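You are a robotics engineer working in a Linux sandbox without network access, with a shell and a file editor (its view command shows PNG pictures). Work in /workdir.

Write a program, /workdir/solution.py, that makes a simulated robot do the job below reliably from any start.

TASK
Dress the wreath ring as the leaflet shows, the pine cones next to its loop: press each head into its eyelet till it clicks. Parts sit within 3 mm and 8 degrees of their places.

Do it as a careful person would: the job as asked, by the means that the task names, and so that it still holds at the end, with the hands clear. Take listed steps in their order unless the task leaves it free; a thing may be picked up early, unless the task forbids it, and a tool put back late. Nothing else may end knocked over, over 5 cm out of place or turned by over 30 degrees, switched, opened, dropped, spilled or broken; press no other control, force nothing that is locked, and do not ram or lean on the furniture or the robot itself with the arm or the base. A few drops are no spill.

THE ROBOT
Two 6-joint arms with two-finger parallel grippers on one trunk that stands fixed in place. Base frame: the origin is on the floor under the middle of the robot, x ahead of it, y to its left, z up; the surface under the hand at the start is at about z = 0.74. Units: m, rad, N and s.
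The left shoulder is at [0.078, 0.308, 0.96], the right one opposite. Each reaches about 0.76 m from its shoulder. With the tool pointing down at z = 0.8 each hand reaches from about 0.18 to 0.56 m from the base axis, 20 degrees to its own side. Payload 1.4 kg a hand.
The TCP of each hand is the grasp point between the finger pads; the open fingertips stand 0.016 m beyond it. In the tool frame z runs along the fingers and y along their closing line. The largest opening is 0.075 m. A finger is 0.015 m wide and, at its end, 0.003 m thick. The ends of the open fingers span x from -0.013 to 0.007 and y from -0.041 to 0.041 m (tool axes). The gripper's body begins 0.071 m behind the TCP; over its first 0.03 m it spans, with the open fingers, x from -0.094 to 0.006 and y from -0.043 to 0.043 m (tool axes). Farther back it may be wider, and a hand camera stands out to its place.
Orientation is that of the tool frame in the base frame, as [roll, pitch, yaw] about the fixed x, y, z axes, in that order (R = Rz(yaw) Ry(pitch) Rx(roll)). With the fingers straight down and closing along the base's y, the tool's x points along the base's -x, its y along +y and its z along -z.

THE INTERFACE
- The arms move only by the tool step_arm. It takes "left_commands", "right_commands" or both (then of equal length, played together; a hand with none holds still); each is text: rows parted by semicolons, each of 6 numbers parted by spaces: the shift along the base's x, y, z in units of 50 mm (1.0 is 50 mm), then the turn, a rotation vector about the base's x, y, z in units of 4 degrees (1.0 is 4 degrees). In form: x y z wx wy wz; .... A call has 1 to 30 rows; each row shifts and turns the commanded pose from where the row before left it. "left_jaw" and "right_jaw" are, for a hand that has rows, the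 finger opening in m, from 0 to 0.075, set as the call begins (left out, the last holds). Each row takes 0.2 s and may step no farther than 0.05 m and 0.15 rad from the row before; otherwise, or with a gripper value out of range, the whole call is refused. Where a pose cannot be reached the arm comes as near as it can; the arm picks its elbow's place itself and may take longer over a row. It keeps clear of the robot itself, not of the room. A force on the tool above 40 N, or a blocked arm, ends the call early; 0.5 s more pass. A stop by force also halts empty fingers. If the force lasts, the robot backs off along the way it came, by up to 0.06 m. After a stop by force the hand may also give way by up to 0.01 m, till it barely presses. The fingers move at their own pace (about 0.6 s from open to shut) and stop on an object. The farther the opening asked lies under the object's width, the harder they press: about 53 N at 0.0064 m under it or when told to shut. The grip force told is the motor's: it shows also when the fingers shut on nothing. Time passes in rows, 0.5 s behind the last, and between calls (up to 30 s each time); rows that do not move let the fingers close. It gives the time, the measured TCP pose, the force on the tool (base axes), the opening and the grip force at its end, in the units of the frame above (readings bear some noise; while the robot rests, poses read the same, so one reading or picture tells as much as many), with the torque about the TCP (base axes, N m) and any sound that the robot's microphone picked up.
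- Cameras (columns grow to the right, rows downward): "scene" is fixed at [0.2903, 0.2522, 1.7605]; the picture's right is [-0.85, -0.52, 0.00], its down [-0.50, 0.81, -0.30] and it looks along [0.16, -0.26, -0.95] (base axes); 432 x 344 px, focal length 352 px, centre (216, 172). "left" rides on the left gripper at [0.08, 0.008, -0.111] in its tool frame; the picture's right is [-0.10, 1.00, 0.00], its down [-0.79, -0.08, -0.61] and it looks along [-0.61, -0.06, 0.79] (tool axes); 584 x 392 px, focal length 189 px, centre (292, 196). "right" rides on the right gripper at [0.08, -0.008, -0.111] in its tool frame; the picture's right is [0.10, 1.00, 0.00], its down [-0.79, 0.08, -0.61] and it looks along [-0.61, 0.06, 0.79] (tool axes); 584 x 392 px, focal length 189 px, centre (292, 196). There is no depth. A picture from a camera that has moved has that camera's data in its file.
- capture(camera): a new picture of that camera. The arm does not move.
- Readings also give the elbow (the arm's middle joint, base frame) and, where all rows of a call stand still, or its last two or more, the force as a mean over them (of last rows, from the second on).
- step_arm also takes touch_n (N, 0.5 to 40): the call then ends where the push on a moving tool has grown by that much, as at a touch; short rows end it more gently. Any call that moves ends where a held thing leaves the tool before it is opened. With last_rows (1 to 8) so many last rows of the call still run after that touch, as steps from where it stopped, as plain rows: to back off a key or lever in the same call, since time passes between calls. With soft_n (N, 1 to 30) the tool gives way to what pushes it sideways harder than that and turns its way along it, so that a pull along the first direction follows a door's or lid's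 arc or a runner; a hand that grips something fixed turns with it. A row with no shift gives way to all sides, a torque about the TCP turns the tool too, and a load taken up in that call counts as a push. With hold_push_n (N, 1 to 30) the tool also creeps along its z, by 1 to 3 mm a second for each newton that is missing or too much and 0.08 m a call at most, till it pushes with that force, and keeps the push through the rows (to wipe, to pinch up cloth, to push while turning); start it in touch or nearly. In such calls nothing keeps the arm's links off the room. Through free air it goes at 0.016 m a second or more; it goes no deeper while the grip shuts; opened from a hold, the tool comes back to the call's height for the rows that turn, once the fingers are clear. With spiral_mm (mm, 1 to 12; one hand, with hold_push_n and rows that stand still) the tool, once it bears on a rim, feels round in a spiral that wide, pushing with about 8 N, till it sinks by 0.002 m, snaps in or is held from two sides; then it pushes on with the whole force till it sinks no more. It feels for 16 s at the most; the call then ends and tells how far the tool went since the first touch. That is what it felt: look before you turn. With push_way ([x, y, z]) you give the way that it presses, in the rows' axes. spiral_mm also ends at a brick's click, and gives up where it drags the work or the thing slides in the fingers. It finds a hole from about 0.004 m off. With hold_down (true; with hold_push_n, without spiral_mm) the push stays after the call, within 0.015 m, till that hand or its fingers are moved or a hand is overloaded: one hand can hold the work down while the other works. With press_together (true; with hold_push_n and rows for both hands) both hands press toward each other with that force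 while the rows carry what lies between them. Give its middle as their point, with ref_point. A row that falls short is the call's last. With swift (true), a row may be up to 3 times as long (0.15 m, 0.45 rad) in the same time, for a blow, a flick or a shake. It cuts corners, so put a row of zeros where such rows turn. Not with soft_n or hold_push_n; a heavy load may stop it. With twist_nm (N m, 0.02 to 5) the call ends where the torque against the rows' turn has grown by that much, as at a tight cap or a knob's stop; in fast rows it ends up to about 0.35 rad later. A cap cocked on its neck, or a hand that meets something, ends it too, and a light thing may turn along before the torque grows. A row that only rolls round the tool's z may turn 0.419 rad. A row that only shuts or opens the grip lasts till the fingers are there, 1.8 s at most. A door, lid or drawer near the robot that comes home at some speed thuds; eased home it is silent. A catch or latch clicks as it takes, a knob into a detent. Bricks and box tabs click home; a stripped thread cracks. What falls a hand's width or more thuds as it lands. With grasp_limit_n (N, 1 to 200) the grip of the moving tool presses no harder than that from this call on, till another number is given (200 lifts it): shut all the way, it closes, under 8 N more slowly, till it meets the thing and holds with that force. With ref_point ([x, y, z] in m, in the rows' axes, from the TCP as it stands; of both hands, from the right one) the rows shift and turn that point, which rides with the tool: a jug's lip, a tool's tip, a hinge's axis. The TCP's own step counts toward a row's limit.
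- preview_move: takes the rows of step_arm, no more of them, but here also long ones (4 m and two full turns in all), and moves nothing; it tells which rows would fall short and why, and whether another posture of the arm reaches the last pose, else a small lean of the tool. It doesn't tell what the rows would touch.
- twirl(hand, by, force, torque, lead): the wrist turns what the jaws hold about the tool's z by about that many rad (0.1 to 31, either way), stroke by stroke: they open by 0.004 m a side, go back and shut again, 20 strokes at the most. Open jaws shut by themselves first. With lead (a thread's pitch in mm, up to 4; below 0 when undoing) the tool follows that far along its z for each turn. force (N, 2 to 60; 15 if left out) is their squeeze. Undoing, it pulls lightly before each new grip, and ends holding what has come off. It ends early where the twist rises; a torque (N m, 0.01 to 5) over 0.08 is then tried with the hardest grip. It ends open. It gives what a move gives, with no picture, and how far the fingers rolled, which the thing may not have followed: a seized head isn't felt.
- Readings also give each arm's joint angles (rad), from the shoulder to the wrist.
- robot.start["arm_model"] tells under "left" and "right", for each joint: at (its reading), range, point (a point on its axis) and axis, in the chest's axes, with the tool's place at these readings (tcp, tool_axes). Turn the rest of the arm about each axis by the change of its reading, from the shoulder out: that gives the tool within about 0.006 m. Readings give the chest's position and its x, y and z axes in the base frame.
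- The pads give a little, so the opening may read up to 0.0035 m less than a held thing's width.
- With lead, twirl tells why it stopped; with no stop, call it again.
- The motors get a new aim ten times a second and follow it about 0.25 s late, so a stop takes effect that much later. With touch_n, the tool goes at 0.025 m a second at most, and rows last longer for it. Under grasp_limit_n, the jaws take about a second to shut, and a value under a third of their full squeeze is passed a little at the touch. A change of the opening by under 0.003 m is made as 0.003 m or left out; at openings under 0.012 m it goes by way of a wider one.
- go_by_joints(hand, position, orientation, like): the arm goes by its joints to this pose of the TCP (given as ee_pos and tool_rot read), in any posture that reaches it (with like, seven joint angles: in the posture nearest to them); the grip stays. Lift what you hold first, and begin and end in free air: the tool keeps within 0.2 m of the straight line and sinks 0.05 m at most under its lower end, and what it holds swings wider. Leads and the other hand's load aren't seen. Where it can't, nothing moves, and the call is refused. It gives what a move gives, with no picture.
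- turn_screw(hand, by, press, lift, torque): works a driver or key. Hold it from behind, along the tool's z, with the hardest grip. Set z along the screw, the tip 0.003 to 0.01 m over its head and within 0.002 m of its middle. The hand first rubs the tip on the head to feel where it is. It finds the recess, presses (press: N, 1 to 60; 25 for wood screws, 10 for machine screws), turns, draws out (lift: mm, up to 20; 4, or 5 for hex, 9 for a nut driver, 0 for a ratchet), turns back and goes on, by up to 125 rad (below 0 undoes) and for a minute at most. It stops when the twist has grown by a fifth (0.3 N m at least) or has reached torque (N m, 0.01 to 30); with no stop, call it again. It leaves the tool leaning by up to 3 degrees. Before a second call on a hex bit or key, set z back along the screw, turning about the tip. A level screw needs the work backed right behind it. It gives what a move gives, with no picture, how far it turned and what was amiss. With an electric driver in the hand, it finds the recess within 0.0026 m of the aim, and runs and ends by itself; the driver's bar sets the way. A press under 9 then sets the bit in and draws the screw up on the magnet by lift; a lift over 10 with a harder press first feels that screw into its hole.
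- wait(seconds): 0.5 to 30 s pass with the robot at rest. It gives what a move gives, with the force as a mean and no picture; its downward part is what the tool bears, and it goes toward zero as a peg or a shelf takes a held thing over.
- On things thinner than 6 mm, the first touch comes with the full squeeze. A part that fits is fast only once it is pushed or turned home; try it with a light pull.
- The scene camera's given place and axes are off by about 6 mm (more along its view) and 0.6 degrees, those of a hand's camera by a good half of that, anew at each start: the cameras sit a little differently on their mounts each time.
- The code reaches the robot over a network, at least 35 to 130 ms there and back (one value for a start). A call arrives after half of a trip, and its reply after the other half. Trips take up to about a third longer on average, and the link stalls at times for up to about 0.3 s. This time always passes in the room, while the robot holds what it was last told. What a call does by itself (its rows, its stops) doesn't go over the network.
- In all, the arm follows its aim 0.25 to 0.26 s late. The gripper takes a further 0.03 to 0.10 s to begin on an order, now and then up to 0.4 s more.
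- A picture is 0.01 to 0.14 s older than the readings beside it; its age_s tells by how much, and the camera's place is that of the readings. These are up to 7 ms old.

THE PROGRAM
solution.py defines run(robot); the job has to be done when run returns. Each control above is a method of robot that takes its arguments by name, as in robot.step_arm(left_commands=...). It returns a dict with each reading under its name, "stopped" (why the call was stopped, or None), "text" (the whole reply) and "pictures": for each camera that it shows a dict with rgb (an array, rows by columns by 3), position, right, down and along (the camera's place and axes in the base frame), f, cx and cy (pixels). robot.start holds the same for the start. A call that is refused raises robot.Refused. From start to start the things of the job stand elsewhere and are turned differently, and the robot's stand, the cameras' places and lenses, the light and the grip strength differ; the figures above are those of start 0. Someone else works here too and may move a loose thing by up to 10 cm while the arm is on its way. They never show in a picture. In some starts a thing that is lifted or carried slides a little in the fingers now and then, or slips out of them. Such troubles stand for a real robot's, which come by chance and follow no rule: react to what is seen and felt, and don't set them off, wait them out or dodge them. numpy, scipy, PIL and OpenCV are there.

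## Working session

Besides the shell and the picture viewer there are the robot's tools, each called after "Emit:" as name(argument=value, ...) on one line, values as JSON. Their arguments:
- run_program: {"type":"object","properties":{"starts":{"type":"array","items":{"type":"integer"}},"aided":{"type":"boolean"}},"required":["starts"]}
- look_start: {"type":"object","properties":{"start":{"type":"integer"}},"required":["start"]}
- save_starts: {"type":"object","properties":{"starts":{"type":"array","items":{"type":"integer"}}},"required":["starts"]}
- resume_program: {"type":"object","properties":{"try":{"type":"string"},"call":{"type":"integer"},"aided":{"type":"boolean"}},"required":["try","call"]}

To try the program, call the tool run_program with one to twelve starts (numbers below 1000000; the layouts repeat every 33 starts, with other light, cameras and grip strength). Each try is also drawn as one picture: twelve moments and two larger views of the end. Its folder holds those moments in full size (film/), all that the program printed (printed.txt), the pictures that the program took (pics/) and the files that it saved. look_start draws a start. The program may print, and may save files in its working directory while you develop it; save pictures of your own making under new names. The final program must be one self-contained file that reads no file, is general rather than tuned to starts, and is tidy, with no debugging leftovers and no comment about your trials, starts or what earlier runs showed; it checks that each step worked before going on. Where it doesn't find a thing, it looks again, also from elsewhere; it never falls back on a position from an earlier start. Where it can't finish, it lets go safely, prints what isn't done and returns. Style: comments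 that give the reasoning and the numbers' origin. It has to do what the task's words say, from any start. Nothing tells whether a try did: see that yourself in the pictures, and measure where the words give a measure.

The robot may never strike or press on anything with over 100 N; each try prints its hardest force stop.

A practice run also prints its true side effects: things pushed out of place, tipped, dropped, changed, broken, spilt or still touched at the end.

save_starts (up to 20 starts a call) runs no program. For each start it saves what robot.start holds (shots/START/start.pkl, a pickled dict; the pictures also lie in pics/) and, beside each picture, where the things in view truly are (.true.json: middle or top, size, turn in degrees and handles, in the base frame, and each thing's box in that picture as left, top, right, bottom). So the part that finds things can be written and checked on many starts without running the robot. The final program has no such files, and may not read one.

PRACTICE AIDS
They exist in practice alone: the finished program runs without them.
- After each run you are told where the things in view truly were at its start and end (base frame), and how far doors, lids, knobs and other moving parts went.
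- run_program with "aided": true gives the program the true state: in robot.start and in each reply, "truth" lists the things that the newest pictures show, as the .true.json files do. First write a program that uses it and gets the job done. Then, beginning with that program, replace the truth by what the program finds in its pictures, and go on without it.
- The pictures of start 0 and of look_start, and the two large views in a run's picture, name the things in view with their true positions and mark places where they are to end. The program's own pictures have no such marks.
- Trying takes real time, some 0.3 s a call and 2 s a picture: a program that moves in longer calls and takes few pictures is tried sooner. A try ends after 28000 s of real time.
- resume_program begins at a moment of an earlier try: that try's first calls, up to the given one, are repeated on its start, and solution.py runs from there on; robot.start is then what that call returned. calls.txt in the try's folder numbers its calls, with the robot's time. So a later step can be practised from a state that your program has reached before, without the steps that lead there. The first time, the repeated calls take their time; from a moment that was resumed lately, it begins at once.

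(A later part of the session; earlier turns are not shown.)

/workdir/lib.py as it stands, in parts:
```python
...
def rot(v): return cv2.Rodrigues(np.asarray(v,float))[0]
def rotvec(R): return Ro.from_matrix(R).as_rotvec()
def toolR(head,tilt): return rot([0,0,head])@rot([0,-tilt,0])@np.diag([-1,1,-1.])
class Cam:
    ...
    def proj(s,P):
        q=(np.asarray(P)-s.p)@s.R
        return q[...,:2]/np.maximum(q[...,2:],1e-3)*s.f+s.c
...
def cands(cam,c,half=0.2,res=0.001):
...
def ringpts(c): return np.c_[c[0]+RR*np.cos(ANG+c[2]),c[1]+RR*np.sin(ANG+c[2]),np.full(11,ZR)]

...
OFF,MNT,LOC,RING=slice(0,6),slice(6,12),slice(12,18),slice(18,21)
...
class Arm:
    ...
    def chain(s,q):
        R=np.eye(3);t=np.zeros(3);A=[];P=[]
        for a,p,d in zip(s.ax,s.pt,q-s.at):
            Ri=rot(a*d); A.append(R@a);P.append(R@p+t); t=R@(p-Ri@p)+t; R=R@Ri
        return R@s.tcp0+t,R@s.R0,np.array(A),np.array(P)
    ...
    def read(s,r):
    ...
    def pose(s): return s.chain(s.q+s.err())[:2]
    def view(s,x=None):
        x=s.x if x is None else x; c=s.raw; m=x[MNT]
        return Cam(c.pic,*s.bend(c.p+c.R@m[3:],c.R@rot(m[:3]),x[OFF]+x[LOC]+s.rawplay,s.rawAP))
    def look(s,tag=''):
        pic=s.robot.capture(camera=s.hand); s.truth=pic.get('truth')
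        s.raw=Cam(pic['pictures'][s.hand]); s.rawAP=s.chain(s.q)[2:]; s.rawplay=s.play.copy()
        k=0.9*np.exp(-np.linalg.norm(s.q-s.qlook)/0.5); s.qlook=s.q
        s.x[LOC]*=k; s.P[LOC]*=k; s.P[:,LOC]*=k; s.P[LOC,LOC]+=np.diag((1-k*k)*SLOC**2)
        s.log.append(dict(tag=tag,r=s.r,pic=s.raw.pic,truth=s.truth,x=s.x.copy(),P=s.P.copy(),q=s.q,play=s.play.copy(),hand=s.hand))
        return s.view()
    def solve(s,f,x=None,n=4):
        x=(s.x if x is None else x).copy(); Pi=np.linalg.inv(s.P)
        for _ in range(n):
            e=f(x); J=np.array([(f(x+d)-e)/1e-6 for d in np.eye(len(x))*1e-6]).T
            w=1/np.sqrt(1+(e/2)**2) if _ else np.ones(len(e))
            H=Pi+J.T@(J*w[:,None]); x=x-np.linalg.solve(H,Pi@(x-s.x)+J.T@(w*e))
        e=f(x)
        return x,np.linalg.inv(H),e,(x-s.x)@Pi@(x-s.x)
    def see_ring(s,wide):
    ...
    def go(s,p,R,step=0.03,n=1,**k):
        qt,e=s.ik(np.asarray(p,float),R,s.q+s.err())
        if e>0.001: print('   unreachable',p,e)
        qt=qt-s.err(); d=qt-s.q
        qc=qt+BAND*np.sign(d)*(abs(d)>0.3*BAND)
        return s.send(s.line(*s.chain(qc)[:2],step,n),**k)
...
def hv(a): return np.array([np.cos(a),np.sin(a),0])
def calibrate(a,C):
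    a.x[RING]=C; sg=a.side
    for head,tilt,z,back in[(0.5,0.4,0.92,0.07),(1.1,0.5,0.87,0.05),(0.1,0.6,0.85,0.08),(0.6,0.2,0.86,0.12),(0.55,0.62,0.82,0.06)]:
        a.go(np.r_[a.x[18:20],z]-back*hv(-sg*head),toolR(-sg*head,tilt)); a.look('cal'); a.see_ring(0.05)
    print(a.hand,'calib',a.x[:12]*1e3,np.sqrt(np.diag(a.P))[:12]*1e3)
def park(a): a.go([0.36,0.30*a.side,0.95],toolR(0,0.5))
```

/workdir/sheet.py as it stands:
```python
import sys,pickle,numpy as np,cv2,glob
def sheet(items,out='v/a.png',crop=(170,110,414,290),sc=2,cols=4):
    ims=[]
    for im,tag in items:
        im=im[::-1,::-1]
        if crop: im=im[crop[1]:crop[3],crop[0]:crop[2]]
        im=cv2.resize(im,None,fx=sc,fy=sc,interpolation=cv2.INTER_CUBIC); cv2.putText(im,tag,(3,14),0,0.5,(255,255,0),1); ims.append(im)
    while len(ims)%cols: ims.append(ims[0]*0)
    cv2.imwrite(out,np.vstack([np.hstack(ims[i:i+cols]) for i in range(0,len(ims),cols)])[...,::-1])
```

Emit:
run_program(starts=[2], aided=true)

```text
start 2: the program ran to its end; ended at 30 s after 29 calls; force stops 0; side effects: wr cone is still touched; picture: runs/010_start2/film.png
truly, at the start (base frame, m): wreath ring middle [0.567, 0.012, 0.753], turned -87.0 degrees; cream rose middle [0.601, 0.249, 0.766], turned 42.0 degrees; teal succulent middle [0.501, 0.293, 0.765], turned -69.0 degrees; red berry cluster middle [0.4, -0.277, 0.766], turned 173.0 degrees; cream rose middle [0.395, -0.201, 0.766], turned 136.0 degrees; teal succulent middle [0.478, -0.272, 0.765], turned -113.0 degrees; pine cone middle [0.528, 0.221, 0.77], turned -32.0 degrees; pine cone middle [0.551, -0.191, 0.77], turned -76.0 degrees; teal succulent middle [0.674, 0.276, 0.765], turned 116.0 degrees; cream rose middle [0.473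, -0.196, 0.766], turned -150.0 degrees; red berry cluster middle [0.647, 0.347, 0.766], turned 79.0 degrees; teal succulent middle [0.574, 0.32, 0.765], turned 5.0 degrees; small leaf ring middle [0.488, 0.487, 0.751], turned -44.0 degrees; drilled board middle [0.476, -0.234, 0.749], turned -86.0 degrees; medium petal ring middle [0.49, 0.624, 0.754], turned 25.0 degrees; drilled board middle [0.587, 0.284, 0.749], turned -69.0 degrees
truly, at the end (base frame, m): wreath ring middle [0.567, 0.012, 0.753], turned -87.0 degrees; cream rose middle [0.601, 0.249, 0.766], turned 42.0 degrees; teal succulent middle [0.501, 0.293, 0.765], turned -69.0 degrees; red berry cluster middle [0.4, -0.277, 0.766], turned 173.0 degrees; cream rose middle [0.395, -0.201, 0.766], turned 136.0 degrees; teal succulent middle [0.478, -0.272, 0.765], turned -113.0 degrees; pine cone middle [0.636, 0.048, 0.843], turned -45.0 degrees; pine cone middle [0.551, -0.191, 0.77], turned -76.0 degrees; teal succulent middle [0.674, 0.276, 0.765], turned 116.0 degrees; cream rose middle [0.473, -0.196, 0.766], turned -150.0 degrees; red berry cluster middle [0.647, 0.347, 0.766], turned 79.0 degrees; teal succulent middle [0.574, 0.32, 0.765], turned 5.0 degrees; wreath leaflet middle [0.845, -0.011, 0.873], turned -90.0 degrees; drilled board middle [0.476, -0.234, 0.749], turned -86.0 degrees; drilled board middle [0.587, 0.284, 0.749], turned -69.0 degrees; square post middle [0.514, -0.482, 0.751], turned -90.0 degrees
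left calib [ -0.1651   7.3829   2.4271  30.0482 -17.4092  -1.6308   4.4209  -0.2295  -0.7832   2.1351  -2.3434   5.7741] [7.9614 6.6972 9.0465 4.1475 3.2519 7.0324 2.5813 3.463  3.6887 0.9135 0.9229 0.9694]
  board coarse 1.2901825 [0.58   0.28   0.3491]
pine cone 30 stem [289.0925 154.1952] 0.22 [ 0.232  -1.1361  0.    ] 0.0405
   unreachable [0.6286 0.0425 0.8638] 0.0019914178285899945
lost
```

```bash
cd /workdir && cat > t.py <<'E'
from sheet import *
from lib import *
L,R=pickle.load(open('runs/010_start2/log.pkl','rb'))
print([(i,l['tag']) for i,l in enumerate(L)])
sheet([(L[i]['pic']['rgb'],str(i)+L[i]['tag']) for i in [5,8,10,11]],crop=None,sc=1.4,cols=2)
print(L[-1]['x'][18:21],L[4]['x'][18:21])
E
python3 t.py
```

```text
[(0, 'cal'), (1, 'cal'), (2, 'cal'), (3, 'cal'), (4, 'cal'), (5, 'board'), (6, 'high'), (7, 'over'), (8, 'at'), (9, 'shut'), (10, 'lifted'), (11, 'high')]
[0.5405 0.0065 0.0538] [0.5407 0.0064 0.0548]
```

View /workdir/v/a.png

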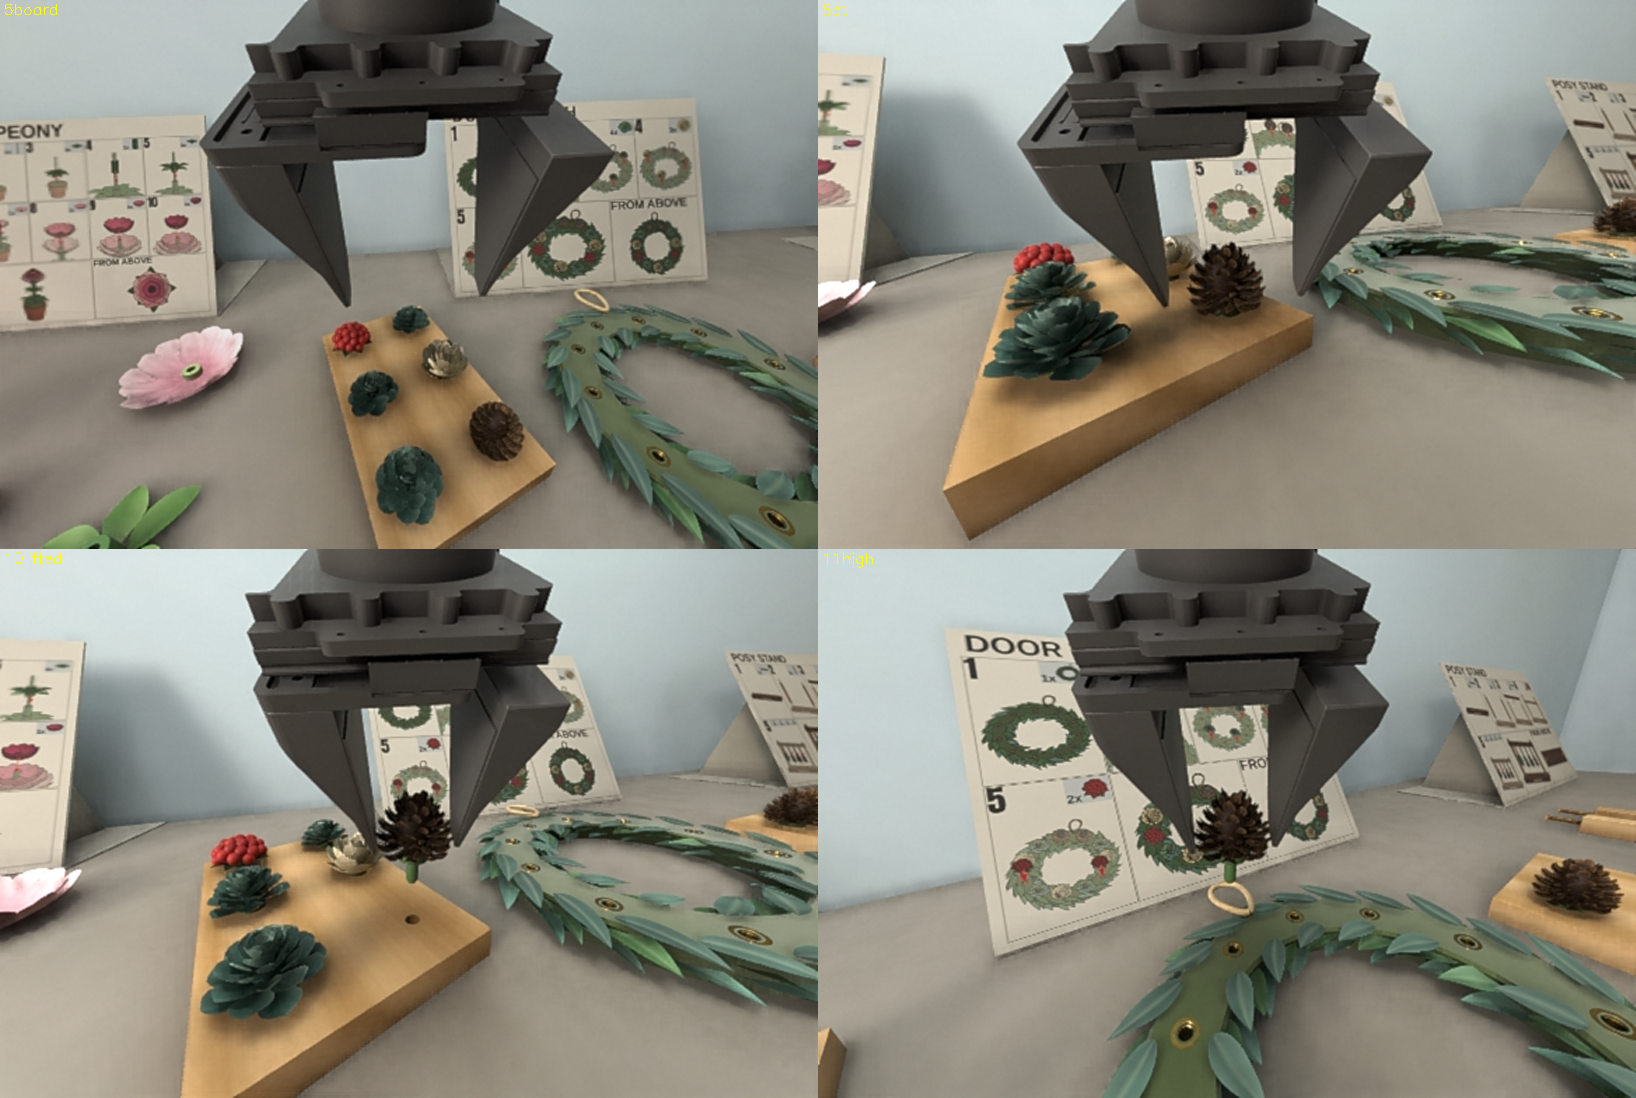

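```bash
cd /workdir && cat > off.py <<'E'
from lib import *
import lib
class Fake:
    def __init__(s,start): s.start=start
def armat(l,start):
    a=Arm(Fake(pickle.load(open(f'shots/{start%33}/start.pkl','rb'))),l['hand'])
    if 'model' in l: a.at,a.pt,a.ax,a.tcp0,a.R0=l['model']
    a.q=l['q']; a.x=l['x'].copy(); a.P=l['P'].copy(); a.play=l['play']; a.raw=Cam(l['pic']); a.rawAP=a.chain(a.q)[2:]; a.rawplay=a.play; a.width=l['r'][l['hand']+'_width']; a.log=[{}]
    return a
E
cat > t.py <<'E'
from off import *
L,R=pickle.load(open('runs/010_start2/log.pkl','rb'))
a=armat(L[-1],2); cam=a.view()
P,sc=cands(cam,a.x[RING]); M=ringpts(a.x[RING])
for p,s in zip(P,sc):
    d=np.linalg.norm(M-p,axis=1); print(p,round(s,3),d.argmin(),round(d.min()*1e3,1))
E
python3 t.py
```

```text
[0.6295 0.0785 0.758 ] 0.183 1 27.8
[0.6705 0.0245 0.758 ] 0.158 0 37.4
[ 0.6755 -0.0425  0.758 ] 0.135 10 43.9
[ 0.6425 -0.0995  0.758 ] 0.099 9 45.1
[ 0.5835 -0.1275  0.758 ] 0.089 8 41.1
[ 0.5175 -0.1175  0.758 ] 0.084 7 32.4
[ 0.5365 -0.0775  0.758 ] 0.067 8 28.8
[ 0.7045 -0.0085  0.758 ] 0.04 10 65.3
[ 0.5165 -0.1525  0.758 ] 0.033 7 65.4
[ 0.6305 -0.1415  0.758 ] 0.032 9 77.0
[ 0.5965 -0.0705  0.758 ] 0.03 9 15.3
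```

```bash
cd /workdir && cat > t.py <<'E'
from off import *
L,R=pickle.load(open('runs/010_start2/log.pkl','rb'))
for l in L: print(l['tag'],(l['x'][:18]*1e3).round(1),l['x'][18:24], l['pic'].get('age_s'))
l=L[-1]; print(l['r']['text']); print(l['pic']['position'],l['q'])
a=armat(l,2); print(a.pose()[0],a.view().p)
print([(u['centre']) for u in l['truth'] if u['name']=='pine cone'])
E
python3 t.py; tail -5 runs/010_start2/calls.txt | cut -c1-400
```

```text
cal [ -0.1  10.9  11.9  18.9 -12.8  12.9   0.5  -0.1  -0.2   0.   -1.    0.6  -0.    0.1   0.1   0.1  -0.1   0. ] [0.5378 0.0071 0.0689 0.     0.     0.    ] 0.022
cal [  0.1   8.8  10.8  19.9 -13.2   0.4   2.5   0.1  -0.8   3.   -0.7   3.    0.3  -0.   -0.1  -0.2   0.8   0.3] [0.5411 0.0087 0.0562 0.     0.     0.    ] 0.024
cal [  0.    3.1   8.   28.2 -16.9   0.3   4.3   0.4  -0.2   1.7  -2.9   5.6  -0.1   0.6   0.7   0.2  -1.4  -1.8] [0.5398 0.0068 0.0568 0.     0.     0.    ] 0.042
cal [ -0.    6.    6.6  26.7 -17.3  -1.1   4.2  -0.1  -0.6   1.9  -2.    5.4  -0.4   0.3  -0.3  -0.9  -0.2   1.2] [0.5402 0.0063 0.0544 0.     0.     0.    ] 0.038
cal [ -0.2   7.4   2.4  30.  -17.4  -1.6   4.4  -0.2  -0.8   2.1  -2.3   5.8   0.1   0.4  -0.    0.4  -0.2  -1.8] [0.5407 0.0064 0.0548 0.     0.     0.    ] 0.025
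board [ -0.1   7.6   2.   30.1 -17.3  -1.5   4.4  -0.2  -0.8   2.1  -2.3   5.8   0.   -0.1  -0.3  -0.2   0.2  -0.4] [0.5408 0.0063 0.0549 0.5787 0.2807 0.3561] 0.051
high [ -0.2   6.6   3.3  29.7 -17.4  -2.6   4.4  -0.4  -0.9   2.2  -2.5   5.7  -0.5  -0.   -0.1  -0.1   1.   -0.6] [0.5405 0.0065 0.0538 0.5783 0.2801 0.3546] 0.052
over [ -0.2   6.6   3.3  29.7 -17.4  -2.6   4.4  -0.4  -0.9   2.2  -2.5   5.7  -0.3  -0.   -0.   -0.1   0.6  -0.3] [0.5405 0.0065 0.0538 0.5783 0.2801 0.3546] 0.045
at [ -0.2   6.6   3.3  29.7 -17.4  -2.6   4.4  -0.4  -0.9   2.2  -2.5   5.7  -0.2  -0.   -0.   -0.1   0.4  -0.2] [0.5405 0.0065 0.0538 0.5783 0.2801 0.3546] 0.028
shut [ -0.2   6.6   3.3  29.7 -17.4  -2.6   4.4  -0.4  -0.9   2.2  -2.5   5.7  -0.2  -0.   -0.   -0.1   0.4  -0.2] [0.5405 0.0065 0.0538 0.5783 0.2801 0.3546] 0.041
lifted [ -0.2   6.6   3.3  29.7 -17.4  -2.6   4.4  -0.4  -0.9   2.2  -2.5   5.7  -0.1  -0.   -0.   -0.    0.2  -0.1] [0.5405 0.0065 0.0538 0.5783 0.2801 0.3546] 0.045
high [ -0.2   6.6   3.3  29.7 -17.4  -2.6   4.4  -0.4  -0.9   2.2  -2.5   5.7  -0.   -0.   -0.   -0.    0.   -0. ] [0.5405 0.0065 0.0538 0.5783 0.2801 0.3546] 0.045
time: 29.6
left_ee_pos: [0.6373, 0.0409, 0.8764]
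left_tool_rot: [3.123, 0.674, 2.724]
left_wrist_force: [-1.8, 0.7, 0.3]
left_wrist_torque: [-0.03, -0.08, 0.07]
left_width: 0.0405
left_finger_force: 58.6
left_joint angles: [0.428, 1.229, 0.0, 0.41, 0.829, 1.597, 0.009]
left_elbow: [0.3039, 0.1881, 1.049]
right_ee_pos: [0.3594, -0.3022, 0.9503]
right_tool_rot: [-3.129, 0.505, -3.14]
right_wrist_force: [0.7, 0.5, -0.5]
right_wrist_torque: [-0.02, 0.01, -0.02]
right_width: 0.075
right_finger_force: 0.0
right_joint angles: [0.0, -0.182, 0.0, 2.142, 0.675, 1.583, -0.002]
right_elbow: [0.0319, -0.2999, 1.22]
left joints allow a turn about the tool's z of: [2.094, -2.094]
chest position: [-0.0002, -0.0, 0.96]
chest axes: [[1.0, 0.0, -0.0001], [0.0, 1.0, 0.0], [0.0001, 0.0, 1.0]]
[0.5189 0.0991 0.915 ] [0.4278 1.2332 0.402  0.8326 1.5957 0.008 ]
[0.6299 0.043  0.8678] [0.5192 0.102  0.9078]
[[0.636, 0.048, 0.844], [0.551, -0.191, 0.77]]
25 26.6 s step_arm
26 26.6 s capture
27 27.6 s step_arm
28 29.6 s step_arm
29 29.7 s capture
```

```bash
cd /workdir && cat > t.py <<'E'
from off import *
L,R=pickle.load(open('runs/010_start2/log.pkl','rb'))
a=armat(L[-1],2); cam=a.view()
P,sc=cands(cam,a.x[RING]); M=ringpts(a.x[RING])
U=cam.proj(P[:6]); 
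for K in ([1,0,10,9,8,7],):
    a.P[LOC,LOC]+=np.eye(6)*0.02**2
    x,_,e,c=a.solve(lambda x:(a.view(x).proj(ringpts(x[RING])[K])-U).ravel()/0.5,n=6)
    print(e.round(1),c,(x-a.x)*1e3); v=a.view(x); print(v.p-cam.p,rotvec(v.R@cam.R.T))
for i,l in enumerate(L):
    a=armat(l,2); print(l['tag'],l['q'],a.pose()[0],[(u['centre']) for u in l['truth'] if u['name']=='pine cone'][:1])
E
python3 t.py
```

```text
[ 0.3 -0.3  0.3 -0.2  0.1  0.4 -0.6  0.6 -1.9 -0.5  0.8  0.1] 2.9015668246780955 [ 0.0229  3.3219 -4.3765  1.1419 -0.144  -0.9506 -0.1033 -0.2479 -0.2242  0.1595  0.25   -0.0637  0.4732 14.5354 21.3631 18.6506 -2.8811 -1.4217  0.7222 -0.4203 -1.0722
  0.8684 -0.0345 -1.0074  0.      0.      0.    ]
[-0.0063  0.0029 -0.0116] [ 0.0212  0.0503 -0.0043]
cal [0.5449 0.7154 1.1116 0.9194 1.596  0.052 ] [0.4785 0.0468 0.9069] [[0.528, 0.221, 0.77]]
cal [ 0.4559  0.7831  1.1878  0.7306  1.2956 -0.5916] [0.5123 0.0502 0.865 ] [[0.528, 0.221, 0.77]]
cal [0.6805 0.6145 1.5778 0.3812 1.9018 0.5008] [0.4631 0.0153 0.8527] [[0.528, 0.221, 0.77]]
cal [ 0.5385  0.7107  1.3193  0.8721  1.5746 -0.0564] [0.4406 0.0717 0.8569] [[0.528, 0.221, 0.77]]
cal [0.5457 0.6657 1.6606 0.1645 1.5914 0.0041] [0.492  0.0397 0.8178] [[0.528, 0.221, 0.77]]
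board [0.0479 0.5374 1.3855 0.7853 1.611  0.0531] [0.5183 0.2785 0.9166] [[0.528, 0.221, 0.77]]
high [0.1796 0.4339 1.8473 0.2117 1.5906 0.0096] [0.5105 0.2199 0.8602] [[0.528, 0.221, 0.77]]
over [0.1874 0.5365 1.9335 0.0297 1.586  0.0063] [0.5062 0.2163 0.8067] [[0.528, 0.221, 0.77]]
at [ 0.1841  0.6129  1.9429 -0.0609  1.5902  0.0052] [0.5102 0.2164 0.7798] [[0.528, 0.221, 0.77]]
shut [ 0.1833  0.6124  1.9444 -0.064   1.5898  0.0045] [0.5103 0.2163 0.7799] [[0.527, 0.219, 0.771]]
lifted [0.1857 0.5138 1.9142 0.0629 1.5891 0.0129] [0.5094 0.216  0.8191] [[0.526, 0.219, 0.81]]
high [0.4278 1.2332 0.402  0.8326 1.5957 0.008 ] [0.6299 0.043  0.8678] [[0.636, 0.048, 0.844]]
```

```bash
cd /workdir && cat > t.py <<'E'
from off import *
L,R=pickle.load(open('runs/010_start2/log.pkl','rb'))
for i,l in enumerate(L):
    a=armat(l,2); c=a.raw; print(l['tag'],(a.rR.T@(c.p-np.array(l['r']['left_ee_pos']))).round(4) if 0 else (Ro.from_euler('xyz',l['r']['left_tool_rot']).as_matrix().T@(c.p-np.array(l['r']['left_ee_pos']))).round(4), np.array(l['r']['left_joint angles'])[J6]-l['q'])
print(a.rng,a.pt,a.ax,a.at)
E
python3 t.py; cat kin.py | head -30
```

```text
cal [ 0.0804  0.0076 -0.1112] [ 0.0001 -0.0014  0.0034 -0.0014  0.001  -0.001 ]
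cal [ 0.0799  0.0076 -0.1112] [ 0.0001 -0.0011  0.0042 -0.0026 -0.0006 -0.0014]
cal [ 0.0803  0.008  -0.1116] [ 0.0005 -0.0005  0.0022 -0.0012 -0.0008 -0.0018]
cal [ 0.0803  0.0077 -0.1114] [ 0.0005 -0.0017  0.0017 -0.0011 -0.0006  0.0004]
cal [ 0.0801  0.0079 -0.1112] [-0.0007 -0.0007 -0.0006 -0.0005 -0.0014 -0.0011]
board [ 0.0801  0.0078 -0.1117] [ 0.0011  0.0006 -0.0015  0.0017  0.002   0.0009]
high [ 0.0806  0.008  -0.1111] [ 0.0004 -0.0009  0.0007 -0.0007 -0.0026 -0.0006]
over [ 0.0802  0.0072 -0.1114] [ 0.0006 -0.0005  0.0005  0.0013  0.001   0.0007]
at [ 0.0805  0.0078 -0.111 ] [-0.0011  0.0001  0.0031 -0.0041 -0.0002 -0.0022]
shut [ 0.0804  0.0078 -0.1111] [-0.0003  0.0006  0.0016 -0.001  -0.0018 -0.0015]
lifted [ 0.0802  0.0077 -0.1112] [-0.0007 -0.0008  0.0008  0.0001  0.0009 -0.0009]
high [ 0.0789  0.0073 -0.1123] [ 0.0002 -0.0042  0.008  -0.0036  0.0013  0.001 ]
[[-2.5831  3.0194]
 [-1.5359  2.0595]
 [ 0.0349  3.0543]
 [-1.5359  1.5359]
 [ 0.0349  3.1067]
 [-2.0595  2.0595]] [[0.0598 0.3    0.9191]
 [0.0773 0.3096 0.96  ]
 [0.1004 0.3222 1.2227]
 [0.3207 0.4431 1.201 ]
 [0.3548 0.4619 1.1267]
 [0.3199 0.4429 1.0917]] [[ 0.      0.     -1.    ]
 [-0.481   0.8767  0.    ]
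 [-0.481   0.8767  0.    ]
 [-0.481   0.8767  0.    ]
 [ 0.8767  0.481  -0.0076]
 [ 0.009  -0.0007  1.    ]] [-0.5018  0.0998  1.7975  1.2519  1.5757 -0.4993]
import numpy as np, pickle
from scipy.spatial.transform import Rotation as Ro
from scipy.optimize import least_squares
class Kin:
    def __init__(s,start,hand):
        m=start['arm_model'][hand]; s.at=np.array(m['at']); s.rng=np.array(m['range']); s.chest=np.array(start['chest position'])
        s.pt=np.array(m['point'])+s.chest; s.ax=np.array(m['axis']); s.tcp=np.array(m['tcp'])+s.chest; s.R=np.array(m['tool_axes']).T
        s.idx=[0,1,3,4,5,6]
    def fk(s,q,all=False):
        R=np.eye(3);t=np.zeros(3);pts=[]
        for i in s.idx:
            a=s.ax[i]/np.linalg.norm(s.ax[i]); Ri=Ro.from_rotvec(a*(q[i]-s.at[i])).as_matrix()
            pts.append(R@s.pt[i]+t)
            t=R@(s.pt[i]-Ri@s.pt[i])+t; R=R@Ri
        if all: return R@s.tcp+t,R@s.R,pts
        return R@s.tcp+t,R@s.R
    def ik(s,p,R,q0=None):
        q0=s.at.copy() if q0 is None else np.array(q0)
        def f(x):
            q=q0.copy();q[s.idx]=x;pp,RR=s.fk(q)
            return np.r_[pp-p,0.2*Ro.from_matrix(RR@R.T).as_rotvec()]
        r=least_squares(f,np.clip(q0[s.idx],s.rng[s.idx,0]+1e-3,s.rng[s.idx,1]-1e-3),bounds=(s.rng[s.idx,0],s.rng[s.idx,1]))
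        q=q0.copy();q[s.idx]=r.x
        return q,np.linalg.norm(r.fun)
def toolR(head,tilt):
    return Ro.from_euler('z',head).as_matrix()@Ro.from_euler('y',-tilt).as_matrix()@np.diag([-1,1,-1.])
if __name__=='__main__':
    d=pickle.load(open('shots/0/start.pkl','rb'))
    k=Kin(d,'left')
    print(k.fk(d['left_joint angles']))
```

```bash
cd /workdir && cp solution.py exp_ins.py && cat > solution.py <<'E'
import sys; sys.path.insert(0,'/workdir')
from lib import *
import lib
def run(robot):
    L,R=Arm(robot,'left'),Arm(robot,'right')
    T=robot.start['truth']; t=[t for t in T if t['name']=='wreath ring'][0]
    C=np.r_[np.array(t['centre'][:2])-[0.02,0],np.radians(t['yaw']+90)]
    park(L);park(R); calibrate(L,C)
    hd=-0.42
    for r,z in [(0.5,0.86),(0.56,0.86),(0.59,0.86),(0.61,0.86),(0.623,0.864),(0.61,0.82),(0.625,0.80),(0.55,0.82),(0.623,0.864)]:
        L.go(np.array([0.06,0.3,z])+r*hv(hd),toolR(hd,0.61))
        for k in range(2):
            L.look('x'); a=L; x0,P0=L.x.copy(),L.P.copy(); c0=L.view()
            L.P[LOC,LOC]+=np.eye(6)*0.02**2
            K=L.see_ring(0.05); c=L.view()
            print(r,z,k,len(K),L.q[1:4],(rot([0,0,-hd])@(c.p-c0.p)*1e3).round(1),(rot([0,0,-hd])@rotvec(c.R@c0.R.T)*1e3).round(1),(L.rp*1e3).round(1))
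            L.x,L.P=x0,P0
            if k==0: L.read(robot.wait(seconds=1))
    pickle.dump((L.log,R.log),open('log.pkl','wb'))
E
```

```text
(no output)
```

Emit:
run_program(starts=[2], aided=true)

```text
start 2: the program ran to its end; ended at 45 s after 48 calls; force stops 0; side effects: none; picture: runs/011_start2/film.png
truly, at the start (base frame, m): wreath ring middle [0.567, 0.012, 0.753], turned -87.0 degrees; cream rose middle [0.601, 0.249, 0.766], turned 42.0 degrees; teal succulent middle [0.501, 0.293, 0.765], turned -69.0 degrees; red berry cluster middle [0.4, -0.277, 0.766], turned 173.0 degrees; cream rose middle [0.395, -0.201, 0.766], turned 136.0 degrees; teal succulent middle [0.478, -0.272, 0.765], turned -113.0 degrees; pine cone middle [0.528, 0.221, 0.77], turned -32.0 degrees; pine cone middle [0.551, -0.191, 0.77], turned -76.0 degrees; teal succulent middle [0.674, 0.276, 0.765], turned 116.0 degrees; cream rose middle [0.473, -0.196, 0.766], turned -150.0 degrees; red berry cluster middle [0.647, 0.347, 0.766], turned 79.0 degrees; teal succulent middle [0.574, 0.32, 0.765], turned 5.0 degrees; small leaf ring middle [0.488, 0.487, 0.751], turned -44.0 degrees; drilled board middle [0.476, -0.234, 0.749], turned -86.0 degrees; medium petal ring middle [0.49, 0.624, 0.754], turned 25.0 degrees; drilled board middle [0.587, 0.284, 0.749], turned -69.0 degrees
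truly, at the end (base frame, m): wreath ring middle [0.567, 0.012, 0.753], turned -87.0 degrees; cream rose middle [0.601, 0.249, 0.766], turned 42.0 degrees; teal succulent middle [0.501, 0.293, 0.765], turned -69.0 degrees; red berry cluster middle [0.4, -0.277, 0.766], turned 173.0 degrees; cream rose middle [0.395, -0.201, 0.766], turned 136.0 degrees; teal succulent middle [0.478, -0.272, 0.765], turned -113.0 degrees; pine cone middle [0.528, 0.221, 0.77], turned -32.0 degrees; pine cone middle [0.551, -0.191, 0.77], turned -76.0 degrees; teal succulent middle [0.674, 0.276, 0.765], turned 116.0 degrees; cream rose middle [0.473, -0.196, 0.766], turned -150.0 degrees; red berry cluster middle [0.647, 0.347, 0.766], turned 79.0 degrees; teal succulent middle [0.574, 0.32, 0.765], turned 5.0 degrees; wreath leaflet middle [0.845, -0.011, 0.873], turned -90.0 degrees; drilled board middle [0.476, -0.234, 0.749], turned -86.0 degrees; drilled board middle [0.587, 0.284, 0.749], turned -69.0 degrees; square post middle [0.514, -0.482, 0.751], turned -90.0 degrees
left calib [ -0.2062   3.4901   9.3057  27.9951 -17.2447  -0.8893   4.1125   0.3     -0.3414   2.0944  -2.0682   5.8263] [7.9618 6.8089 9.1174 4.0906 3.2324 7.1278 2.5511 3.4535 3.6868 0.9085 0.9349 0.9529]
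0.5 0.86 0 10 [0.5894 1.6024 0.297 ] [-0.6  0.6  0.2] [ 0.5 -0.2  0.6] [528.6  94.3 868.2]
0.5 0.86 1 10 [0.5898 1.6013 0.2976] [-0.6  0.3  0.2] [ 0.6 -0.2  0.5] [528.9  94.6 868.3]
0.56 0.86 0 6 [0.8294 1.1975 0.4638] [-0.8  0.5  1.2] [3.3 1.  3.5] [583.6  71.  866.5]
0.56 0.86 1 6 [0.8302 1.1965 0.464 ] [-0.8  0.3  1.3] [3.6 1.2 3.3] [583.6  70.6 866.4]
0.59 0.86 0 6 [0.9805 0.9174 0.5948] [-1.1  1.1  1.4] [4.3 0.2 2.7] [609.3  57.2 867.1]
0.59 0.86 1 6 [0.984  0.9101 0.5966] [-0.7  1.2  0.9] [3.  0.1 1.4] [610.3  56.9 867.5]
0.61 0.86 0 5 [1.1228 0.6582 0.7188] [-1.4  0.3  1.3] [5.3 5.  2.6] [625.4  49.3 863.2]
0.61 0.86 1 5 [1.1218 0.6554 0.7205] [-1.   0.8  1. ] [2.9 3.6 0.9] [625.6  49.  864.6]
0.623 0.864 0 5 [1.258 0.347 0.864] [-8.8 -1.1 -9.1] [ 8.9 63.6  5.8] [638.6  42.9 876.4]
0.623 0.864 1 4 [1.262 0.344 0.874] [-2.9  1.5  1.2] [ 1.2 16.1 -4.2] [637.   43.6 875. ]
0.61 0.82 0 0 [1.1526 0.7737 0.6084] [0. 0. 0.] [0. 0. 0.] [619.4  50.5 815.8]
0.61 0.82 1 5 [1.1425 0.7743 0.593 ] [-1.2  0.3 -0.2] [3.5 5.  1. ] [623.7  48.6 823.2]
0.625 0.8 0 5 [1.2633 0.6042 0.6252] [-0.9 -0.   0.9] [3.2 3.9 1.2] [639.1  43.4 807.7]
0.625 0.8 1 5 [1.2641 0.6017 0.6269] [-1.1  0.1  0.9] [3.1 5.  1.3] [639.2  43.4 807.9]
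0.55 0.82 0 7 [0.8302 1.3423 0.3083] [-0.2 -0.3  0.6] [ 1.4  0.6 -0.7] [575.3  72.3 832.3]
0.55 0.82 1 7 [0.8317 1.3465 0.3076] [-0.7 -0.3  0.3] [ 1.8  1.5 -0.8] [574.1  72.9 830.1]
0.623 0.864 0 5 [1.255 0.356 0.86 ] [-8.8 -1.7 -9. ] [ 6.8 63.1  4. ] [639.2  44.4 876.4]
0.623 0.864 1 4 [1.258 0.353 0.869] [-2.6  0.7  1. ] [ 0.  15.1 -5.4] [637.4  45.5 874.5]
```

```bash
cd /workdir && python3 - <<'E'
s=open('exp_ins.py').read()
s=s.replace("    L.go([0.45,0.1,0.9],toolR(-0.5,0.6)); L.x[21:24]=[0.52,0.28,0]\n","""    c=L.x[18:20].copy(); home=np.array([0.47,0]); u=np.r_[(home-c)/np.linalg.norm(home-c),0]
    Rt=toolR(-0.55,0.35); tipo=Rt@[0,0,0.016]; p=np.r_[c,0.749]+0.03*u-tipo
    L.go(p+0.06*UP,Rt,jaw=0.0); L.go(p,Rt,n=3); L.look('hook'); print('hook',L.pose()[0]+tipo)
    p=np.r_[home,0.749]+0.075*u-tipo; L.go(p,Rt,step=0.008); L.look('towed'); print('towed',L.pose()[0]+tipo,L.force,[(u_['centre'],u_['yaw']) for u_ in L.truth if u_['name']=='wreath ring'])
    L.go(p+0.05*UP-0.01*u,Rt); L.x[18:20]=home; L.P[RING]=0; L.P[:,RING]=0; L.P[RING,RING]=np.diag([.02,.02,.1])**2
    L.go([0.45,0.05,0.9],toolR(-0.5,0.5)); L.look('ring'); print(L.see_ring(0.03),L.x[RING])
    L.x[21:24]=[0.52,0.28,0]
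""")
open('solution.py','w').write(s)
E
```

```text
(no output)
```

Emit:
run_program(starts=[2], aided=true)

```text
start 2: the program ran to its end; ended at 257 s after 202 calls; force stops 1, the hardest at 40 N; side effects: none; picture: runs/012_start2/film.png
truly, at the start (base frame, m): wreath ring middle [0.567, 0.012, 0.753], turned -87.0 degrees; cream rose middle [0.601, 0.249, 0.766], turned 42.0 degrees; teal succulent middle [0.501, 0.293, 0.765], turned -69.0 degrees; red berry cluster middle [0.4, -0.277, 0.766], turned 173.0 degrees; cream rose middle [0.395, -0.201, 0.766], turned 136.0 degrees; teal succulent middle [0.478, -0.272, 0.765], turned -113.0 degrees; pine cone middle [0.528, 0.221, 0.77], turned -32.0 degrees; pine cone middle [0.551, -0.191, 0.77], turned -76.0 degrees; teal succulent middle [0.674, 0.276, 0.765], turned 116.0 degrees; cream rose middle [0.473, -0.196, 0.766], turned -150.0 degrees; red berry cluster middle [0.647, 0.347, 0.766], turned 79.0 degrees; teal succulent middle [0.574, 0.32, 0.765], turned 5.0 degrees; small leaf ring middle [0.488, 0.487, 0.751], turned -44.0 degrees; drilled board middle [0.476, -0.234, 0.749], turned -86.0 degrees; medium petal ring middle [0.49, 0.624, 0.754], turned 25.0 degrees; drilled board middle [0.587, 0.284, 0.749], turned -69.0 degrees
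truly, at the end (base frame, m): wreath ring middle [0.488, 0.008, 0.753], turned -86.0 degrees; cream rose middle [0.609, 0.25, 0.766], turned 40.0 degrees; teal succulent middle [0.534, 0.089, 0.766], turned -95.0 degrees; red berry cluster middle [0.4, -0.277, 0.766], turned 173.0 degrees; cream rose middle [0.395, -0.201, 0.766], turned 136.0 degrees; teal succulent middle [0.478, -0.272, 0.765], turned -113.0 degrees; pine cone middle [0.499, 0.03, 0.761], turned 143.0 degrees; pine cone middle [0.551, -0.191, 0.77], turned -76.0 degrees; teal succulent middle [0.683, 0.275, 0.765], turned 114.0 degrees; cream rose middle [0.473, -0.196, 0.766], turned -150.0 degrees; red berry cluster middle [0.424, 0.097, 0.767], turned 33.0 degrees; teal succulent middle [0.585, 0.322, 0.765], turned -50.0 degrees; drilled board middle [0.476, -0.234, 0.749], turned -86.0 degrees; square post middle [0.514, -0.482, 0.751], turned -90.0 degrees; drilled board middle [0.596, 0.285, 0.749], turned -71.0 degrees; square post middle [0.514, -0.54, 0.751], turned -90.0 degrees
    pull [18.8 -2.6 -1.2]
      [([0.585, 0.03, 0.784], 9, [0.754, 0.815])] [([0.492, 0.004, 0.753], 0)]
      [] [([0.492, 0.004, 0.753], 0)]
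  board coarse 1.3413523 [0.5775 0.28   0.3491]
   ! stopped in row 1 (left hand): the force on the tool passed its limit at 40 N (the readings are from after the stop); the commanded pose is now the measured one ['stopped in row 1 (left hand): the force on the tool passed its limit at 40 N (the readings are from after the stop); the commanded pose is now the measured one']
  board coarse 1.0357108 [0.5927 0.28   0.3491]
teal succulent 25 stem [286.007 167.358] 0.0 [18.414  -4.2666  0.    ] 0.0465
    [-0.2 -1.2  3.5]
      [([0.524, 0.094, 0.781], 0, [0.76, 0.802])] [([0.492, 0.004, 0.753], 0)]
    pushed [21.3 -2.1 -9.1] [ 2.8 -2.3  5.4] 20.2 0.0465
      [([0.541, 0.084, 0.766], 1, [0.745, 0.787])] [([0.493, 0.004, 0.753], 0)]
    pull [15.1 -1.9 -9.4]
      [([0.536, 0.088, 0.766], 0, [0.745, 0.787])] [([0.49, 0.006, 0.753], 0)]
      [([0.534, 0.089, 0.766], 0, [0.745, 0.787])] [([0.488, 0.007, 0.753], 0)]
  board coarse 1.4211577 [0.591  0.28   0.3491]
  board coarse 1.3558496 [0.5836 0.2838 0.3491]
cream rose 20 stem [280.0652 192.4016] -1.17 [-1.9035 10.8737  0.    ] 0.0
    [-62.3  -1.6 -31.4]
      [] [([0.488, 0.007, 0.753], 0)]
    pushed [-62.5  -1.1 -30. ] [-6.8 -0.8 11.2] 16.8 0.0
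      [] [([0.488, 0.007, 0.753], 0)]
    pull [-62.9  -1.5 -29.5]
      [] [([0.488, 0.007, 0.753], 0)]
      [] [([0.488, 0.007, 0.753], 0)]
  board coarse 0.8982707 [0.5874 0.2863 0.3491]
  few edges
red berry cluster 25 stem [277.4222 158.2067] 0.15 [4.4818 0.0093 0.    ] 0.0444
    [ 2.5 12.2 -1.7]
      [([0.431, 0.113, 0.78], 14, [0.751, 0.809])] [([0.488, 0.007, 0.753], 0)]
    pushed [11.8 13.5 -2.5] [0.4 0.1 8.3] 17.7 0.0444
      [([0.437, 0.11, 0.779], 18, [0.748, 0.811])] [([0.49, 0.006, 0.753], 0)]
    pull [ 6.9 11.1 -1.9]
      [([0.433, 0.112, 0.779], 18, [0.748, 0.811])] [([0.489, 0.007, 0.753], 0)]
      [([0.424, 0.097, 0.767], 0, [0.745, 0.789])] [([0.488, 0.008, 0.753], 0)]
  board coarse 1.4167328 [0.5819 0.2849 0.3491]
  board coarse 1.4057679 [0.5854 0.2854 0.3491]
teal succulent 15 stem [280.8813 191.6066] -1.03 [23.6331  8.0065  0.    ] 0.0
    [-38.   -5.4 -28.2]
      [] [([0.488, 0.008, 0.753], 0)]
    pushed [-39.1  -5.8 -31.7] [-6.4  2.8 12.4] 17.4 0.0
      [] [([0.488, 0.008, 0.753], 0)]
    pull [-37.    0.1 -30.6]
      [] [([0.488, 0.008, 0.753], 0)]
      [] [([0.488, 0.008, 0.753], 0)]
```

```bash
cd /workdir && head -14 runs/012_start2/printed.txt | cut -c1-250; cat > t.py <<'E'
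from sheet import *
from lib import *
L,R=pickle.load(open('runs/012_start2/log.pkl','rb'))
print([(i,l['tag']) for i,l in enumerate(L)])
for i,l in enumerate(L):
    print(i,l['tag'],l['r']['time'],[(u['centre'],u['yaw']) for u in l['truth'] if u['name']=='drilled board' and u['centre'][1]>0],l['x'][21:24],l['r']['left_width']) if l['tag'] in('board','at','shut','over') else 0
sheet([(L[i]['pic']['rgb'],str(i)+L[i]['tag']) for i in [11,12,13,16,17,18,20,21,22,23,24,25]],crop=(142,110,442,330),sc=1.4,cols=4)
E
python3 t.py
```

```text
left calib [ -0.119    6.4271   5.361   28.0637 -17.2188  -1.1271   4.2612  -0.2682  -0.8482   2.2557  -2.0667   5.1733] [7.9618 6.8425 9.1784 4.1297 3.3266 7.0893 2.5861 3.4821 3.7061 0.9163 0.9518 1.0054]
hook [0.5104 0.0021 0.7486]
towed [ 0.4049 -0.008   0.751 ] [ 3.  -1.4  0.3] [([0.49, 0.004, 0.753], -87.0)]
[np.int64(0), np.int64(1), np.int64(2), np.int64(6), np.int64(7), np.int64(8), np.int64(9), np.int64(10)] [ 0.4622 -0.0001  0.0517]
  board coarse 1.2623638 [0.58   0.28   0.3491]
pine cone 30 stem [286.4524 155.3544] 0.23 [-2.6265 -0.8347  0.    ] 0.0402
    [ 0.2 -0.8  2.9]
      [([0.571, 0.038, 0.786], 1, [0.759, 0.813])] [([0.489, 0.004, 0.753], 0)]
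    pushed [19.6 -2.3 -1.6] [1.7 0.  7.8] 19.3 0.0402
      [([0.586, 0.03, 0.784], 9, [0.754, 0.815])] [([0.492, 0.004, 0.753], 0)]
    pull [18.8 -2.6 -1.2]
      [([0.585, 0.03, 0.784], 9, [0.754, 0.815])] [([0.492, 0.004, 0.753], 0)]
      [] [([0.492, 0.004, 0.753], 0)]
  board coarse 1.3413523 [0.5775 0.28   0.3491]
[(0, 'cal'), (1, 'cal'), (2, 'cal'), (3, 'cal'), (4, 'cal'), (5, 'hook'), (6, 'towed'), (7, 'ring'), (8, 'board'), (9, 'high'), (10, 'over'), (11, 'at'), (12, 'shut'), (13, 'lifted'), (14, 'high'), (15, 'hover'), (16, 'low'), (17, 'pushed'), (18, 'pull'), (19, 'after'), (20, 'board'), (21, 'high'), (22, 'over'), (23, 'at'), (24, 'shut'), (25, 'lifted'), (26, 'board'), (27, 'high'), (28, 'over'), (29, 'at'), (30, 'shut'), (31, 'lifted'), (32, 'high'), (33, 'hover'), (34, 'low'), (35, 'pushed'), (36, 'pull'), (37, 'after'), (38, 'board'), (39, 'high'), (40, 'over'), (41, 'at'), (42, 'shut'), (43, 'lifted'), (44, 'board'), (45, 'high'), (46, 'over'), (47, 'at'), (48, 'shut'), (49, 'lifted'), (50, 'high'), (51, 'hover'), (52, 'low'), (53, 'pushed'), (54, 'pull'), (55, 'after'), (56, 'board'), (57, 'high'), (58, 'over'), (59, 'at'), (60, 'shut'), (61, 'lifted'), (62, 'high'), (63, 'hover'), (64, 'low'), (65, 'pushed'), (66, 'pull'), (67, 'after'), (68, 'board'), (69, 'high'), (70, 'over'), (71, 'at'), (72, 'shut'), (73, 'lifted'), (74, 'board'), (75, 'high'), (76, 'over'), (77, 'at'), (78, 'shut'), (79, 'lifted'), (80, 'high'), (81, 'hover'), (82, 'low'), (83, 'pushed'), (84, 'pull'), (85, 'after')]
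8 board 26.2 [([0.587, 0.284, 0.749], -69.0)] [0.5777 0.2792 0.3544] 0.0681
10 over 28.9 [([0.587, 0.284, 0.749], -69.0)] [0.5774 0.2799 0.3552] 0.0681
11 at 30.3 [([0.587, 0.284, 0.749], -69.0)] [0.5774 0.2799 0.3552] 0.0681
12 shut 31.9 [([0.587, 0.284, 0.749], -69.0)] [0.5774 0.2799 0.3552] 0.0402
20 board 67.3 [([0.587, 0.284, 0.749], -70.0)] [0.5766 0.2797 0.351 ] 0.0681
22 over 70.2 [([0.587, 0.284, 0.749], -70.0)] [0.5767 0.28   0.3496] 0.0681
23 at 72.2 [([0.587, 0.284, 0.749], -70.0)] [0.5767 0.28   0.3496] 0.0678
24 shut 73.4 [([0.597, 0.284, 0.749], -70.0)] [0.5767 0.28   0.3496] 0.0063
26 board 76.9 [([0.597, 0.284, 0.749], -70.0)] [0.5868 0.2802 0.3419] 0.0678
28 over 79.9 [([0.597, 0.284, 0.749], -70.0)] [0.5868 0.2799 0.3409] 0.0678
29 at 82.1 [([0.597, 0.284, 0.749], -70.0)] [0.5868 0.2799 0.3409] 0.0678
30 shut 83.8 [([0.597, 0.284, 0.749], -70.0)] [0.5868 0.2799 0.3409] 0.0465
38 board 118.6 [([0.597, 0.284, 0.749], -70.0)] [0.5879 0.2804 0.3415] 0.0684
40 over 121.5 [([0.597, 0.284, 0.749], -70.0)] [0.5876 0.2798 0.3402] 0.0684
41 at 123.6 [([0.597, 0.284, 0.749], -70.0)] [0.5876 0.2798 0.3402] 0.0684
42 shut 125.4 [([0.597, 0.284, 0.749], -70.0)] [0.5876 0.2798 0.3402] 0.0
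44 board 128.3 [([0.593, 0.286, 0.749], -71.0)] [0.5832 0.2833 0.3249] 0.0681
46 over 131.0 [([0.595, 0.287, 0.749], -71.0)] [0.5837 0.2823 0.3235] 0.0681
47 at 133.1 [([0.595, 0.287, 0.749], -71.0)] [0.5837 0.2823 0.3235] 0.0681
48 shut 134.9 [([0.596, 0.287, 0.749], -71.0)] [0.5837 0.2823 0.3235] 0.0
56 board 167.4 [([0.591, 0.288, 0.749], -72.0)] [0.5822 0.2849 0.3097] 0.0684
58 over 170.3 [([0.591, 0.288, 0.749], -72.0)] [0.5822 0.2849 0.3097] 0.0684
59 at 172.3 [([0.591, 0.288, 0.749], -72.0)] [0.5822 0.2849 0.3097] 0.0684
60 shut 174.4 [([0.591, 0.289, 0.749], -72.0)] [0.5822 0.2849 0.3097] 0.0444
68 board 208.8 [([0.591, 0.289, 0.749], -72.0)] [0.5817 0.2858 0.3153] 0.0684
70 over 211.6 [([0.591, 0.289, 0.749], -72.0)] [0.5814 0.2854 0.3157] 0.0684
71 at 213.6 [([0.592, 0.289, 0.749], -72.0)] [0.5814 0.2854 0.3157] 0.0684
72 shut 215.4 [([0.595, 0.286, 0.749], -72.0)] [0.5814 0.2854 0.3157] 0.0
74 board 218.3 [([0.594, 0.286, 0.749], -72.0)] [0.5843 0.2837 0.3193] 0.0681
76 over 221.2 [([0.594, 0.286, 0.749], -72.0)] [0.5842 0.283  0.3178] 0.0681
77 at 223.5 [([0.594, 0.286, 0.749], -72.0)] [0.5842 0.283  0.3178] 0.0681
78 shut 225.3 [([0.597, 0.285, 0.749], -72.0)] [0.5842 0.283  0.3178] 0.0
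```

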